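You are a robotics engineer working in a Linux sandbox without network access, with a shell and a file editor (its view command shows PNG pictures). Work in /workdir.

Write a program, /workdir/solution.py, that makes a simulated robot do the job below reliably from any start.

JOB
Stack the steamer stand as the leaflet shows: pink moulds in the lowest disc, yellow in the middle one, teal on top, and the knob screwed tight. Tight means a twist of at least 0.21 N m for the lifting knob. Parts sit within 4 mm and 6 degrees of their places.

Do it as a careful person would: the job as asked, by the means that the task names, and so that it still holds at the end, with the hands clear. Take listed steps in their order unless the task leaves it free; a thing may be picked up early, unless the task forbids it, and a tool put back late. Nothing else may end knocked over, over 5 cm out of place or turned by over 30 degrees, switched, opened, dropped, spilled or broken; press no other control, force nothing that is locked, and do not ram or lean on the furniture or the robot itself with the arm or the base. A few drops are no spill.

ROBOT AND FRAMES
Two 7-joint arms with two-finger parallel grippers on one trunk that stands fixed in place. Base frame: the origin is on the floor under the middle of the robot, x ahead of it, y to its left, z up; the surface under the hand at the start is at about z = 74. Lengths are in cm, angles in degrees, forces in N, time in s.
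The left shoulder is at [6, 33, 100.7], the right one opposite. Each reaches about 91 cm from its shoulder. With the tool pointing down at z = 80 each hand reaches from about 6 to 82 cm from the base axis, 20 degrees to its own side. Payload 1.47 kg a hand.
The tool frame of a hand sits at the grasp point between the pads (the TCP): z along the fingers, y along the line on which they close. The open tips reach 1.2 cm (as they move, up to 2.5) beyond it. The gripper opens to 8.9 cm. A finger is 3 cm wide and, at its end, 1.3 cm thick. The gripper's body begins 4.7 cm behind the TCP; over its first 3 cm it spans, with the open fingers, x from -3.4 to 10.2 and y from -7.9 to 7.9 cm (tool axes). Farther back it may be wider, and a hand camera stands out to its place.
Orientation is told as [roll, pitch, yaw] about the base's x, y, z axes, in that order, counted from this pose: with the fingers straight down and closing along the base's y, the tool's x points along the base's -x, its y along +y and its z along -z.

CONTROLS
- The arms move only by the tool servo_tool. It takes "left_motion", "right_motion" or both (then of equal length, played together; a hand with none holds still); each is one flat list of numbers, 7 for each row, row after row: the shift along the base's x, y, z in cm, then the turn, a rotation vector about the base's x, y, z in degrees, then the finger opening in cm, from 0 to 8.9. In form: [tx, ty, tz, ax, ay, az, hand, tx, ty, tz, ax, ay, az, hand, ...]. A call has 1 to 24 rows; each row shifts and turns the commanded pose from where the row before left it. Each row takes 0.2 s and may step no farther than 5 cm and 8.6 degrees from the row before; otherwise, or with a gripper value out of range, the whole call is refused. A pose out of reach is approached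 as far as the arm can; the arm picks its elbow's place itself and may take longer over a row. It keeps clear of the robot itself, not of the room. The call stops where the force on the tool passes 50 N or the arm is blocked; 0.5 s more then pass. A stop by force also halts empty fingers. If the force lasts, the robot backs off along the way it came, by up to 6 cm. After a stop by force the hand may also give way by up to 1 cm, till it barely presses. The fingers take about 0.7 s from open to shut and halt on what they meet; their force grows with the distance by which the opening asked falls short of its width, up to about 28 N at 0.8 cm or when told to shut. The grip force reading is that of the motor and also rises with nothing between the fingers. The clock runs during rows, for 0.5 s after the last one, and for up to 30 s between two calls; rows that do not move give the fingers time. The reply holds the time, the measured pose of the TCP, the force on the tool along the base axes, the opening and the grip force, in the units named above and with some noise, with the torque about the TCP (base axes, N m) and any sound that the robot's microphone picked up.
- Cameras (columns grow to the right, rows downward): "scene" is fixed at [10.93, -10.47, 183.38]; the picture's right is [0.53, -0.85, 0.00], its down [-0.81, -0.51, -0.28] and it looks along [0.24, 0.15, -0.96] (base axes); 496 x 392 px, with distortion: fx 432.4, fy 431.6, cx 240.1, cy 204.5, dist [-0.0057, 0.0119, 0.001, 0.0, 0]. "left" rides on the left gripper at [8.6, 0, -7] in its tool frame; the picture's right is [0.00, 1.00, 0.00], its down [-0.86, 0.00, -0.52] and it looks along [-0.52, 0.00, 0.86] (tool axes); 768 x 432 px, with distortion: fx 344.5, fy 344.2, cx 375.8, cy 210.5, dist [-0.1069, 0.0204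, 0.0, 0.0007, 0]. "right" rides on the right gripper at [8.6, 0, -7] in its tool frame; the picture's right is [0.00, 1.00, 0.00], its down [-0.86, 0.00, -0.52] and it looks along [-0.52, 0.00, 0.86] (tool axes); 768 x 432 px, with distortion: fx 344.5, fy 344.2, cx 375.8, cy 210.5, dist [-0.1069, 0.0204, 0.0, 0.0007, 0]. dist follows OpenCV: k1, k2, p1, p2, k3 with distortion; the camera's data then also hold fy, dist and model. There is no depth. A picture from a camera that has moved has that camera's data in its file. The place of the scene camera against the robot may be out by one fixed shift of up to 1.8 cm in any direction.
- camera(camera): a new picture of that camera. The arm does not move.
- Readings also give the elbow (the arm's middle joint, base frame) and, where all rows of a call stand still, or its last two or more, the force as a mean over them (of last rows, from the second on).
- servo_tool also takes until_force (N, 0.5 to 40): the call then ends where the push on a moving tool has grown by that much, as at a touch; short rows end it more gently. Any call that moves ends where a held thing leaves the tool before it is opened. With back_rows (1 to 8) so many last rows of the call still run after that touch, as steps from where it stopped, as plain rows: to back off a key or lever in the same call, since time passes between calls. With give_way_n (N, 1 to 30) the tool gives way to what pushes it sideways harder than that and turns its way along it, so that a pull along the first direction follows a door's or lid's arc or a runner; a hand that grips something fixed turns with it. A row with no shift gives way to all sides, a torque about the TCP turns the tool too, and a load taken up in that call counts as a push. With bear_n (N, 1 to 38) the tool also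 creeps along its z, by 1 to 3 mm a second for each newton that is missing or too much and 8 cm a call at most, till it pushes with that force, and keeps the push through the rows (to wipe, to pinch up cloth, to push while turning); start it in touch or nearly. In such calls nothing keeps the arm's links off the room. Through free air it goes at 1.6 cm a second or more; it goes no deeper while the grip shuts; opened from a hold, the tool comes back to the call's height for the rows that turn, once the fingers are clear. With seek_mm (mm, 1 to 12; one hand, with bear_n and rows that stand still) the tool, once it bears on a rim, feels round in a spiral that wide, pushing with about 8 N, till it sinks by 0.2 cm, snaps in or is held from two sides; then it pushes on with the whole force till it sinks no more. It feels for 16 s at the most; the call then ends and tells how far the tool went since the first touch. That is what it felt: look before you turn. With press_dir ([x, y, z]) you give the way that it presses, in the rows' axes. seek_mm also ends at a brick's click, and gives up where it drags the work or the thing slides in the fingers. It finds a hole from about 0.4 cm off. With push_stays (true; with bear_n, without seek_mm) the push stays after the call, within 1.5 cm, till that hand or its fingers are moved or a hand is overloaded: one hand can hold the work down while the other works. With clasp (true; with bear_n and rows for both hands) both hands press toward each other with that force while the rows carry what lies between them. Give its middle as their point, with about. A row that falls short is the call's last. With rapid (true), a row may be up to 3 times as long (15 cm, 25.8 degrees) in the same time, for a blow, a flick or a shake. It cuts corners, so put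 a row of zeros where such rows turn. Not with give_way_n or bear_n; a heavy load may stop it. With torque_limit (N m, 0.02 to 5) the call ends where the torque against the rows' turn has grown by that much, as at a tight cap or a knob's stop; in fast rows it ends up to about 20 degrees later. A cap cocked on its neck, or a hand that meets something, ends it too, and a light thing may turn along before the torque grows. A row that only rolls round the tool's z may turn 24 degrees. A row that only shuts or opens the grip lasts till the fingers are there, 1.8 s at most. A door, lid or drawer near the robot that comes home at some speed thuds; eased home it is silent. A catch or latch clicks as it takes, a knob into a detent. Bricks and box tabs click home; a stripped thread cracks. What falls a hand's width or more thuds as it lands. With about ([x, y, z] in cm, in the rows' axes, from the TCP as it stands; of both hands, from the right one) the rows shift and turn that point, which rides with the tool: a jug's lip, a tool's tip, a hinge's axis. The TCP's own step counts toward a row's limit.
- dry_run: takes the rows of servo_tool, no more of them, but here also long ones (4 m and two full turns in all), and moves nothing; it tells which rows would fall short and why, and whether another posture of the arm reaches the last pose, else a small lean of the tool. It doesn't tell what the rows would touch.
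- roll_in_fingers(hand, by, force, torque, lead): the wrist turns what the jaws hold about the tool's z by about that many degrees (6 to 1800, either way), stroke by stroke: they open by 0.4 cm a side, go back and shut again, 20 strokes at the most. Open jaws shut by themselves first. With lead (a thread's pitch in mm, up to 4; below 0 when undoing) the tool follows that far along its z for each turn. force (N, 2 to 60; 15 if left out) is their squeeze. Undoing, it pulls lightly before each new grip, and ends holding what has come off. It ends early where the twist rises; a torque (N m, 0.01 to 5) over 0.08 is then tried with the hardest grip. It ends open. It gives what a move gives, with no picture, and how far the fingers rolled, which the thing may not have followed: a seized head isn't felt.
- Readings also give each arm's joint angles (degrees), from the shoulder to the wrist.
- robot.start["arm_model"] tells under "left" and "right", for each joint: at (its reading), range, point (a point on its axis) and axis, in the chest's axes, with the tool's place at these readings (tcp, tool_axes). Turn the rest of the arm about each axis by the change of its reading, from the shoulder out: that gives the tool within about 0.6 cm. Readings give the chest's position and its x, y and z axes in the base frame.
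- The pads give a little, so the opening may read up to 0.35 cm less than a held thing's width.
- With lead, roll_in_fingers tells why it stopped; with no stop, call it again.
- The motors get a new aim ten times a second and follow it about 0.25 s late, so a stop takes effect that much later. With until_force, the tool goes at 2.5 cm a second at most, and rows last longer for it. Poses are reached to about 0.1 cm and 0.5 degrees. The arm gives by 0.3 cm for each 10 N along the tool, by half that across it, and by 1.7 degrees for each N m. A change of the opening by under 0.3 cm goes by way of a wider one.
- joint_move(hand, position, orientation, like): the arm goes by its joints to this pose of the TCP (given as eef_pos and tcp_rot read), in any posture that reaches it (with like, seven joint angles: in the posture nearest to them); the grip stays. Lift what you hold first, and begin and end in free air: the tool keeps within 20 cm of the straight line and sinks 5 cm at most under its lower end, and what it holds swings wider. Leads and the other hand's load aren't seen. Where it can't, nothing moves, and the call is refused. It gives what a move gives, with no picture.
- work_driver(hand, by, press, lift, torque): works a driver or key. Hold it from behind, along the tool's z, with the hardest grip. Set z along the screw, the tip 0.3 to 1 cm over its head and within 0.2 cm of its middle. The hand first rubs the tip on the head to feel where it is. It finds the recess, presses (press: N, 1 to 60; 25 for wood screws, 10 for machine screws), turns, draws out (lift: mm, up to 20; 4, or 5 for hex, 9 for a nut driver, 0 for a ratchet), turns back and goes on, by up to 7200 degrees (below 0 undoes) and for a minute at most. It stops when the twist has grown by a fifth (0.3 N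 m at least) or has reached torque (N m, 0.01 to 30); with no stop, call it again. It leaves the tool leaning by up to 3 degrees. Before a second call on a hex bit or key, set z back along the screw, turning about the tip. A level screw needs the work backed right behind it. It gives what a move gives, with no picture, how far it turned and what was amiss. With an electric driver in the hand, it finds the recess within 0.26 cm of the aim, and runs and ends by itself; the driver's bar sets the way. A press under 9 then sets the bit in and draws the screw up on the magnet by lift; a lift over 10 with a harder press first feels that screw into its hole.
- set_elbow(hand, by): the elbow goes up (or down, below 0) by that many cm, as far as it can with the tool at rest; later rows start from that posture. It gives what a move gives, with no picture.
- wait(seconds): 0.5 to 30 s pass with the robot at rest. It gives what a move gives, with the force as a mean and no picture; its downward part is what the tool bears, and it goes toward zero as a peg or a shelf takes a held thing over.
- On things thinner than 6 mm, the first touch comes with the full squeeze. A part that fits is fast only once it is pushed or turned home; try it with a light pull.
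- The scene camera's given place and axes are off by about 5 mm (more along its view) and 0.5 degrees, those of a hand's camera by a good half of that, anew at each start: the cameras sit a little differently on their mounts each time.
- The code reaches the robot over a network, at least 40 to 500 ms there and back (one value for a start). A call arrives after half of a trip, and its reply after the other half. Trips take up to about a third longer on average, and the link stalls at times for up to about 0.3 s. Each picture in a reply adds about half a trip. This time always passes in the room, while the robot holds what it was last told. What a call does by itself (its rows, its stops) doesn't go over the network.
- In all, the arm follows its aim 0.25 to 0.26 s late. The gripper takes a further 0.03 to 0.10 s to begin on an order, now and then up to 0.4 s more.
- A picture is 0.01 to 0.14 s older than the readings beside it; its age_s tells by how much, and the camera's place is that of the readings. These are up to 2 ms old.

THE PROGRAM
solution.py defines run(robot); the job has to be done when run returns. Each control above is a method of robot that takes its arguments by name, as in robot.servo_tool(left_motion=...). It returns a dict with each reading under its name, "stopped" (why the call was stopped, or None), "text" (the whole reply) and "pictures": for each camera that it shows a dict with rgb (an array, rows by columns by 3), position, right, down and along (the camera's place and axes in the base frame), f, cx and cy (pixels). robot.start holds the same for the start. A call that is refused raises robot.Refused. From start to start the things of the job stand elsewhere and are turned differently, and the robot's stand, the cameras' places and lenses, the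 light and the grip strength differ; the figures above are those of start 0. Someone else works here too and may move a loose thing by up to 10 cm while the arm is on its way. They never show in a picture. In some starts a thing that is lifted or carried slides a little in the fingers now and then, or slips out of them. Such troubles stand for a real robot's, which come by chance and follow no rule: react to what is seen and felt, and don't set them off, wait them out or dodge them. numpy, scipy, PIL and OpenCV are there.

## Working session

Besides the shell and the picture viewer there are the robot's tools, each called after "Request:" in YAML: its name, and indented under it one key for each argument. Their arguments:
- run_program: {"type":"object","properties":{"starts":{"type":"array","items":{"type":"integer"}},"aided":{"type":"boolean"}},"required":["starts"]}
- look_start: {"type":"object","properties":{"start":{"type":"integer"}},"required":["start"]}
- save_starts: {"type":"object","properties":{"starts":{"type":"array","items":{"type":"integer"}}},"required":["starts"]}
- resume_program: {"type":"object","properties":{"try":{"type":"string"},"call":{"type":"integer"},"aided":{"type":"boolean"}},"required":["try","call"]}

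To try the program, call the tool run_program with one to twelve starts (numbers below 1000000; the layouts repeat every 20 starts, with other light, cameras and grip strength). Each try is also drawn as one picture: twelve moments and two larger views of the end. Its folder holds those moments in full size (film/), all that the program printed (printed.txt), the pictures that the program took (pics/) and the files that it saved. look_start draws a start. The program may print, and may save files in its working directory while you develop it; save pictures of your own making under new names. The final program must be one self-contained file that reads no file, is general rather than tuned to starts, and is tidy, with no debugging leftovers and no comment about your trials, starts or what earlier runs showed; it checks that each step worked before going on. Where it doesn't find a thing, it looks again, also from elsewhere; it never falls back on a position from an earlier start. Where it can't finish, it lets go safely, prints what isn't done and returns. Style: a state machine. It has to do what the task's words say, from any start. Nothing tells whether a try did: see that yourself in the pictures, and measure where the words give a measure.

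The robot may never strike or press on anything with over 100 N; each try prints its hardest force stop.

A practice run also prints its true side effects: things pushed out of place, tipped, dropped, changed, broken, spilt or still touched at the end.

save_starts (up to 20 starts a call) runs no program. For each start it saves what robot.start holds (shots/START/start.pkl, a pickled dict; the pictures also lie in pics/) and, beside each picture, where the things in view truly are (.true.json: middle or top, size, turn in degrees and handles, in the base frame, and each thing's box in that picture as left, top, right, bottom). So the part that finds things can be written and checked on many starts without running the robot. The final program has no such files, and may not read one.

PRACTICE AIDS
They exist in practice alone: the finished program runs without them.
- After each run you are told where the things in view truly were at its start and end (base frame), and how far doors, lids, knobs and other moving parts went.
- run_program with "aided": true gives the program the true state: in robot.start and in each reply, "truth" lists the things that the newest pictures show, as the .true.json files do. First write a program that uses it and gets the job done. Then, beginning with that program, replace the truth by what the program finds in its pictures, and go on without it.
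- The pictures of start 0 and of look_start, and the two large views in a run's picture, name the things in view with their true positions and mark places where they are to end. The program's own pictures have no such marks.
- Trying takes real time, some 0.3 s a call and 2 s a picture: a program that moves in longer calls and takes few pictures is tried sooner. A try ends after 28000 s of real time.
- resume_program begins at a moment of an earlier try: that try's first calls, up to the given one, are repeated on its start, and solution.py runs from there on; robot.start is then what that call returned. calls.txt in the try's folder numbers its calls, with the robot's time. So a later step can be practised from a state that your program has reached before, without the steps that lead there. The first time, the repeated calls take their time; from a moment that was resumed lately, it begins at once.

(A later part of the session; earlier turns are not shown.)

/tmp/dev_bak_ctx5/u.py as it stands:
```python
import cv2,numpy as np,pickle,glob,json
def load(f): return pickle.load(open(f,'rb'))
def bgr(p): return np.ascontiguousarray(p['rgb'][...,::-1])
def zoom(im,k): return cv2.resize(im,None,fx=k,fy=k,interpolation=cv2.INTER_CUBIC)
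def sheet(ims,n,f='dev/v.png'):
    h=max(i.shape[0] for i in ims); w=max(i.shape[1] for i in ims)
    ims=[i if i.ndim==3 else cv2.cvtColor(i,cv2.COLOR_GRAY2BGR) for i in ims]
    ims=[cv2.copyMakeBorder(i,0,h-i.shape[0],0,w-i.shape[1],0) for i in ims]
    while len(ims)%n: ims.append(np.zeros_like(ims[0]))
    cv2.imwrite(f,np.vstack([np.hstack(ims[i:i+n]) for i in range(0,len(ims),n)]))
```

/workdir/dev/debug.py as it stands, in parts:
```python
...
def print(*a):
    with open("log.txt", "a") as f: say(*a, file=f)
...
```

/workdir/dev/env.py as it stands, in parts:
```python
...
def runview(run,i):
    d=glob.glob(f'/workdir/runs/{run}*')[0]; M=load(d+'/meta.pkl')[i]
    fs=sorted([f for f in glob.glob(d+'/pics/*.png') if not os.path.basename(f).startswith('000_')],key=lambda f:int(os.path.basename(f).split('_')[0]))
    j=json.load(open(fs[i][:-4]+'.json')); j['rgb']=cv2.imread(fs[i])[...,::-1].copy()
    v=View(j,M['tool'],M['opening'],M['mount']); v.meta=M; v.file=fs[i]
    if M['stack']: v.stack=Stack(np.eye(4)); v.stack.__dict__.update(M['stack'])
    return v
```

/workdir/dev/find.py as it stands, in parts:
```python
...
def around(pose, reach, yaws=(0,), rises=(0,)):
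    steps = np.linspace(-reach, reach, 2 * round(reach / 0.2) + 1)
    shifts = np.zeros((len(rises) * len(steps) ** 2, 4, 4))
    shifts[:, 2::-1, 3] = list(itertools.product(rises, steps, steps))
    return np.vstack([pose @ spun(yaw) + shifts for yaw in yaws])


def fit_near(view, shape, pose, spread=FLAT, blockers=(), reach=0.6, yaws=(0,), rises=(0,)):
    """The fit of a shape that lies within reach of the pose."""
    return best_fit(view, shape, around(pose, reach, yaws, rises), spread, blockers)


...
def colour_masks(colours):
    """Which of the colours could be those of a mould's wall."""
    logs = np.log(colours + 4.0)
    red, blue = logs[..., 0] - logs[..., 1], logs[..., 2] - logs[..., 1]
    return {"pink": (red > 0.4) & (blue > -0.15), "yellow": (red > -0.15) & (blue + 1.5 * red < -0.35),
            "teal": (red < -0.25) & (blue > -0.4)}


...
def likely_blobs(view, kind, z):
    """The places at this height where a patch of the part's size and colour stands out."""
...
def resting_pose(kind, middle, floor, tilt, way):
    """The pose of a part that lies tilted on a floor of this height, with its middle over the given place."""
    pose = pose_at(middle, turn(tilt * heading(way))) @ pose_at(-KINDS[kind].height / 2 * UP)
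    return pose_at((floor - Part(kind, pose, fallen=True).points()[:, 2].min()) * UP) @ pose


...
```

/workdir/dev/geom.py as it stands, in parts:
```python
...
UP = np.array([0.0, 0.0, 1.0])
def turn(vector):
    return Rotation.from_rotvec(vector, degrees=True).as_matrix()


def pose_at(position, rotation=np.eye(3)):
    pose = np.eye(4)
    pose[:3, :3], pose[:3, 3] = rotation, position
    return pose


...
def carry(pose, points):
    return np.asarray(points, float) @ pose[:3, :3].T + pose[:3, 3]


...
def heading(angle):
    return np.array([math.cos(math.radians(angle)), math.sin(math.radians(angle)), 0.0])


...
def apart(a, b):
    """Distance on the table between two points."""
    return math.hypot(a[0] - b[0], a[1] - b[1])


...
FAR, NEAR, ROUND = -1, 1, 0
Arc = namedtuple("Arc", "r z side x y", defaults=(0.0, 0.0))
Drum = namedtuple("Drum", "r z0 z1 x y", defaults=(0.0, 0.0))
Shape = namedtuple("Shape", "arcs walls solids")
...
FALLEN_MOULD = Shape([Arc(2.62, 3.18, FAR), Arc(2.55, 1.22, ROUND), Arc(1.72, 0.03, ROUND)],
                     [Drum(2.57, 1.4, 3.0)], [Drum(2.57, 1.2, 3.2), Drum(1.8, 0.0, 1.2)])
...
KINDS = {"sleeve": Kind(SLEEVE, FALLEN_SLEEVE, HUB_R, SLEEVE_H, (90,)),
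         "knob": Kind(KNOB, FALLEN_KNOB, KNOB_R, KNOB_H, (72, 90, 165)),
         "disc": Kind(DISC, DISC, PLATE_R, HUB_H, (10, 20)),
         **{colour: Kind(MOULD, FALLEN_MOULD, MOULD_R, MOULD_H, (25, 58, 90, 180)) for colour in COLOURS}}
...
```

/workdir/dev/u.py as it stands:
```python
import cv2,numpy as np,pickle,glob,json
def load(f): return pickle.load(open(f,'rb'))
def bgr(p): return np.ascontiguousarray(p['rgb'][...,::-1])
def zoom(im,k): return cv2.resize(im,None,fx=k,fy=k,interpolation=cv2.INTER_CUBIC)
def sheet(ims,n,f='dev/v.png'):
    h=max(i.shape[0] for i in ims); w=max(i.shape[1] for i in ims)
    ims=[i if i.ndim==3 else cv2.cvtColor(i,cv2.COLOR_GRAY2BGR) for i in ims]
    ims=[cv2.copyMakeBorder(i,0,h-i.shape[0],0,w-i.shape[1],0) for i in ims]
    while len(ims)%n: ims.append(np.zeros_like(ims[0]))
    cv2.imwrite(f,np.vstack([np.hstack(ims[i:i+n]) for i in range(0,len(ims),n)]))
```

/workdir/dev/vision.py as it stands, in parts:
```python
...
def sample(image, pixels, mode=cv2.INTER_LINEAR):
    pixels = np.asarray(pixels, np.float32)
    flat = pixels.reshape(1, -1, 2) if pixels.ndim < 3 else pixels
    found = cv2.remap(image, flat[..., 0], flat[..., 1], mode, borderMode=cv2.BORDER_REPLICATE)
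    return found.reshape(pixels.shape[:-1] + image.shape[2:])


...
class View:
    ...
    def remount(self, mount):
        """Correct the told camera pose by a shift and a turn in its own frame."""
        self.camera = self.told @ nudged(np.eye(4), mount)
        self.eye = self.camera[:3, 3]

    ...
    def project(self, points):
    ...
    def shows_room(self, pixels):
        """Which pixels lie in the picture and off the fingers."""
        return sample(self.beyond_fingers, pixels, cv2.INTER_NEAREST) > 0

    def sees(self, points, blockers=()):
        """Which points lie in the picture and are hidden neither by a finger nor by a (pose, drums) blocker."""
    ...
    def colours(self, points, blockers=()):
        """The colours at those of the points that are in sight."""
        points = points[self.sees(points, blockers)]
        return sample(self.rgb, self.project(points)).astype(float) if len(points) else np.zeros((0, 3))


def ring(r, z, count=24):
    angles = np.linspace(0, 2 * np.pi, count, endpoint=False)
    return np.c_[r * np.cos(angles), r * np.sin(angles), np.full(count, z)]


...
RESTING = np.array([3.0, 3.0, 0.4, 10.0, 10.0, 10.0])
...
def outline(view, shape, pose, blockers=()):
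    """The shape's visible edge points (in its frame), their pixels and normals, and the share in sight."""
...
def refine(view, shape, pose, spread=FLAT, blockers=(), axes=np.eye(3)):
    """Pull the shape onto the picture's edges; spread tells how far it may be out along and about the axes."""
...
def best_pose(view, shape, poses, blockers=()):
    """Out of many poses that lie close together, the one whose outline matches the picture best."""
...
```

View /workdir/runs/021_start43/film.png

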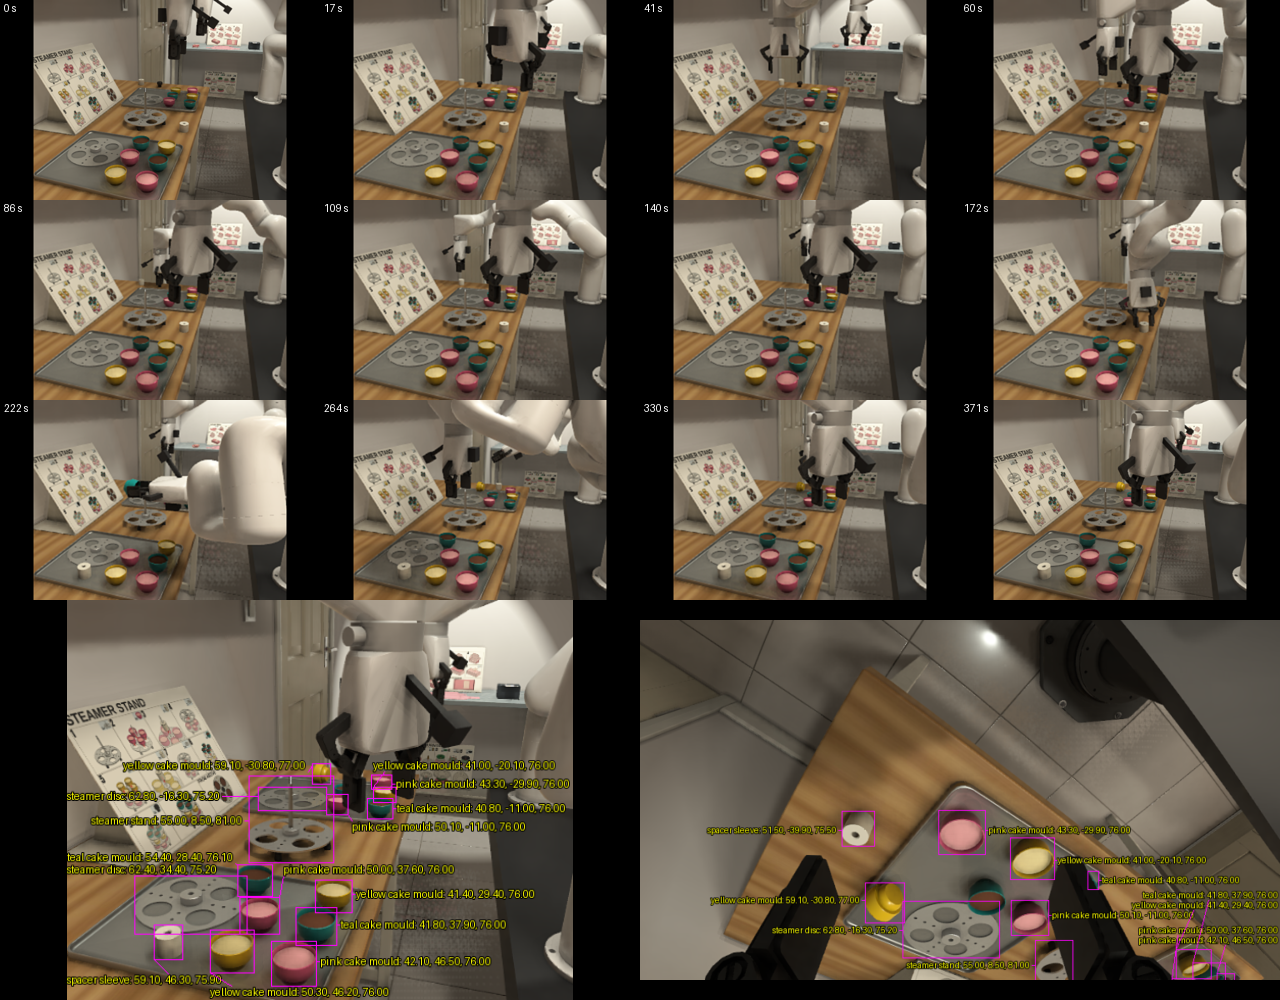

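```bash
cd /workdir/dev
cat > t3.py <<'P'
from env import *
CASES=[('016_start45',(63.9,-44.9,76.6),164,'pink',-79),('016_start50',(46.1,43.4,77.0),500,'yellow',90)]
def views():
  for run,p,t0,kind,way in CASES:
    M=load(glob.glob(f'/workdir/runs/{run}*')[0]+'/meta.pkl'); n=0
    for i,m in enumerate(M):
        if m is None or m['time']<t0 or apart(m['tool'][:3,3],p)>35: continue
        v=runview(run,i)
        if v.sees(np.array([p])).all() and n<15:
            n+=1; yield i,v,np.array(p),kind,way
if __name__=='__main__':
    V=[]
    for i,v,p,kind,way in views():
        pose=pose_at(p,turn(88*heading(way+90)))@pose_at(-1.6*UP)
        f=fit_near(v,FALLEN_MOULD,pose,RESTING,[],0.6); V.append((v,f.pose))
    def q(arcs,walls=()):
        return np.mean([refine(v,Shape(arcs,list(walls),FALLEN_MOULD.solids),p,np.full(6,1e-3)).quality for v,p in V])
    for z0,rs,zs in ((0,(1.5,1.6,1.7,1.8),(-0.1,0,0.1)),(1,(1.8,1.9,2.0,2.1),(1.1,1.2,1.3)),(1,(2.45,2.5,2.55,2.6),(1.1,1.2,1.3)),(3,(2.5,2.56,2.62,2.68),(3.1,3.2,3.3))):
        for z in zs: print(z,*['%.2f:%.2f'%(r,q([Arc(r,z,ROUND)]*2)) for r in rs])
        print()
P
python3 t3.py
```

```text
-0.1 1.50:0.38 1.60:0.40 1.70:0.34 1.80:0.28
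0 1.50:0.50 1.60:0.59 1.70:0.76 1.80:0.57
0.1 1.50:0.00 1.60:0.00 1.70:0.00 1.80:0.37

1.1 1.80:0.25 1.90:0.30 2.00:0.40 2.10:0.40
1.2 1.80:0.36 1.90:0.40 2.00:0.43 2.10:0.40
1.3 1.80:0.00 1.90:0.00 2.00:0.00 2.10:0.00

1.1 2.45:0.40 2.50:0.39 2.55:0.36 2.60:0.34
1.2 2.45:0.63 2.50:0.69 2.55:0.64 2.60:0.54
1.3 2.45:0.00 2.50:0.47 2.55:0.44 2.60:0.38

3.1 2.50:0.31 2.56:0.41 2.62:0.49 2.68:0.53
3.2 2.50:0.55 2.56:0.64 2.62:0.70 2.68:0.65
3.3 2.50:0.62 2.56:0.58 2.62:0.51 2.68:0.42
```

```bash
cd /workdir/dev; cat > t4.py <<'P'
from t3 import *
import time
A=Shape([Arc(2.62, 3.19, ROUND), Arc(2.52, 1.21, ROUND), Arc(1.7, 0.02, ROUND), Arc(2.5,2.52,FAR)],[Drum(2.57, 1.4, 3.0)], [Drum(2.57, 1.2, 2.52), Drum(1.8, 0.0, 1.2)])
B=Shape([Arc(2.62, 3.19, ROUND), Arc(2.52, 1.21, ROUND), Arc(1.7, 0.02, ROUND)],[Drum(2.57, 1.4, 3.0)], [Drum(2.57, 1.2, 3.2), Drum(1.8, 0.0, 1.2)])
def purity(v,pose,kind):
    pts=np.vstack([ring(r,z,36) for r,z in ((1.8,0.3),(1.95,0.8),(2.55,1.5),(2.58,2.2),(2.6,2.9))]+[ring(1,-0.01,12)])
    c=v.colours(carry(pose,pts),[(pose,[Drum(2.57, 1.2, 3.2), Drum(1.85, 0.0, 1.2)])])
    return colour_masks(c)[kind].mean() if len(c) else 0
res={}
for i,v,p,kind,way in views():
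    Bl=likely_blobs(v,kind,76.6); mid=min(Bl,key=lambda b:apart(b,p)); true=heading(way); line='%d d%.0f'%(i,np.linalg.norm(v.eye-p))
    for name,shape in (('B',B),):
        poses=[resting_pose(kind,mid,74.2,t,w) for t in KINDS[kind].rests for w in range(0,360 if t<180 else 1,15)]
        st=[best_pose(v,shape,around(q,1.0)) for q in poses]
        N=lambda f:len(outline(v,shape,f.pose).points)
        fits=[refine(v,shape,s.pose,RESTING) for s in st]
        err=lambda f:np.degrees(np.arccos(np.clip(f.pose[:3,2]@true,-1,1)))
        for sn,sc in (('q',lambda f:f.quality),('qN',lambda f:f.quality*N(f)**.5),('qN1',lambda f:f.quality*N(f)),('qp',lambda f:f.quality*purity(v,f.pose,kind)),('qNp',lambda f:f.quality*N(f)**.5*purity(v,f.pose,kind))):
            f=max(fits,key=sc); top=np.argsort([-sc(s) for s in st])[:4]; g=max([fits[k] for k in top],key=sc)
            res.setdefault((name,sn),[]).append((err(f),err(g)))
        line+=' q%.2f p%.2f e%.0f/%.0f'%(f.quality,purity(v,f.pose,kind),err(f),err(g))
    print(line,end=' | ')
print()
for k,r in res.items(): print(k,(np.array(r)<15).sum(0),len(r))
P
python3 t4.py
```

```text
28 d49 q0.70 p0.99 e5/3 | 29 d18 q0.55 p0.84 e2/2 | 31 d33 q0.79 p1.00 e3/3 | 32 d18 q0.63 p0.88 e4/4 | 35 d18 q0.63 p0.88 e4/4 | 37 d37 q0.76 p0.90 e3/3 | 39 d35 q0.79 p1.00 e4/4 | 41 d46 q0.76 p0.89 e3/3 | 43 d32 q0.84 p0.98 e1/1 | 47 d41 q0.80 p0.86 e3/5 | 53 d31 q0.78 p0.92 e1/1 | 59 d35 q0.69 p0.89 e4/4 | 61 d49 q0.78 p0.97 e4/4 | 63 d33 q0.81 p1.00 e3/3 | 66 d18 q0.66 p0.88 e3/3 | 47 d27 q0.76 p0.67 e4/4 | 60 d37 q0.80 p0.72 e2/2 | 62 d32 q0.70 p0.68 e3/3 | 64 d45 q0.82 p0.86 e5/5 | 66 d29 q0.56 p0.91 e179/179 | 70 d34 q0.68 p0.67 e4/4 | 76 d32 q0.84 p0.77 e2/2 | 77 d17 q0.63 p0.78 e3/3 | 83 d37 q0.68 p0.62 e3/4 | 85 d48 q0.86 p0.86 e5/5 |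 87 d33 q0.84 p0.76 e2/2 | 88 d17 q0.73 p0.76 e5/5 | 90 d44 q0.76 p0.57 e3/47 | 92 d37 q0.79 p0.70 e3/3 | 94 d31 q0.75 p0.72 e3/3 | 
('B', 'q') [28 14] 30
('B', 'qN') [29 20] 30
('B', 'qN1') [30 28] 30
('B', 'qp') [28 29] 30
('B', 'qNp') [29 28] 30
```

```bash
cd /workdir/dev; cat > t5.py <<'P'
from env import *
ims=[]
for run in ('016_start42','016_start43','016_start45','016_start50','016_start51','016_start52'):
    d=glob.glob(f'/workdir/runs/{run}')[0]; m=load(sorted(glob.glob(d+'/model_*'))[0]); M=load(d+'/meta.pkl')
    n=sum(x['time']<=m['time'] for x in M); V=[runview(run,i) for i in range(n)]
    for v in V: v.remount(m['mounts'][v.meta['hand']=='right'])
    x,y=np.meshgrid(np.arange(25,90,0.25),np.arange(-65,65,0.25)); P=np.dstack([x,y,np.full_like(x,74.4)])
    tot=np.zeros_like(x); cnt=np.zeros_like(x)
    for v in V:
        px=v.project(P); w=v.shows_room(px)/np.linalg.norm(P-v.eye,axis=2)**2
        tot+=w*sample(v.field[...,0],px); cnt+=w
    e=np.where(cnt>0,tot/(cnt+1e-12),1)
    r=cv2.dilate(e,cv2.getStructuringElement(cv2.MORPH_ELLIPSE,(21,21)))
    im=cv2.cvtColor((255*e).astype(np.uint8),cv2.COLOR_GRAY2BGR); im[r<0.3,1]=120; im[r<0.2,1]=200
    pts=np.array([p[:2,3] for k,p in m['parts']]+[m['stack']['centre']]); h=cv2.convexHull(((pts-(25,-65))*4).astype(np.int32)); cv2.polylines(im,[h],True,(0,0,255))
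    ims.append(np.ascontiguousarray(np.rot90(im)[:, ::-1]))
sheet(ims,2,'v.png')
P
python3 t5.py
```

```text
(no output)
```

View /workdir/dev/v.png

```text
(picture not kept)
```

```bash
cd /workdir/dev; grep -n "^def \|^class " find.py | tr '\n' ';' | cut -c1-1500; echo; grep -n "FALLEN_" geom.py | head; grep -n "farther" motion.py | head -3; head -c 300 ../solution.py | head -3; tail -n 3 ../solution.py | cut -c1-120
```

```text
7:def circle_votes(view, grid, radius, z):;20:def grid_under(view, z):;28:def summits(votes, least, count):;34:def likely_poses(view, circles, z, count, yaws=(0,)):;46:def best_fit(view, shape, poses, spread=FLAT, blockers=(), axes=np.eye(3)):;52:def around(pose, reach, yaws=(0,), rises=(0,)):;59:def fit_near(view, shape, pose, spread=FLAT, blockers=(), reach=0.6, yaws=(0,), rises=(0,)):;64:def likely_plates(view, shape, z, count, period=90):;69:def find_bare_stand(view):;79:def colour_masks(colours):;87:def mould_colour(view, pose, blockers):;98:def brightness(view, pose, r, z, blockers):;104:def kind_of(view, shape, fit, blockers=()):;119:class Part:;157:def part_near(view, shape, pose, blockers):;168:def likely_blobs(view, kind, z):;180:def resting_pose(kind, middle, floor, tilt, way):;186:def fallen_near(view, kind, middle, floor, blockers):;196:def find_parts(view, leaflet, blockers=(), known=()):;212:def leaflet_point(across_it, up_it):;218:def leaflet_points(leaflet):;225:def leaflet_hides(leaflet, eye, point):;234:def find_leaflet(views):;257:def fit_held(view, part):;276:def fit_mount(sightings, shape):;

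81:FALLEN_MOULD = Shape([Arc(2.62, 3.18, FAR), Arc(2.55, 1.22, ROUND), Arc(1.72, 0.03, ROUND)],
83:FALLEN_SLEEVE = Shape([Arc(1.63, 2.97, FAR), Arc(1.63, 0.03, NEAR), Arc(BORE_R, 3.0, ROUND), Arc(BORE_R, 0.0, ROUND)],
85:FALLEN_KNOB = Shape([Arc(1.49, 2.85, FAR), Arc(1.53, 1.7, NEAR), Arc(0.97, 0.0, NEAR)],
126:KINDS = {"sleeve": Kind(SLEEVE, FALLEN_SLEEVE, HUB_R, SLEEVE_H, (90,)),
127:         "knob": Kind(KNOB, FALLEN_KNOB, KNOB_R, KNOB_H, (72, 90, 165)),
129:         **{colour: Kind(MOULD, FALLEN_MOULD, MOULD_R, MOULD_H, (25, 58, 90, 180)) for colour in COLOURS}}
190:        for farther in (6, 0, 11, -5) if apart(self.aim, aim) < 6 and self.aim[2] > aim[2] - 3 else ():
191:            like = [-self.side * way, 2.0 * farther - 3, 0.0, 115.0 - 2 * farther, 0.0, 68.0, self.winding(aim)]
193:                self.reply = self.robot.joint_move(hand=self.name, position=(aim[:3] + farther * heading(way)).tolist(),
"""Stack the steamer stand: moulds, sleeves and discs tier by tier, then screw on the knob.

Lengths are in cm, angles in degrees, forces in N. A pose is a 4 x 4 matrix; a part's frame has
                if j.go(arm, a): arm.look()
        j.park(arm)
    say([(k, np.round(v, 1).tolist() if k == "middle" else v) for t in robot.camera(camera="scene")["truth"] for k, v in
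```

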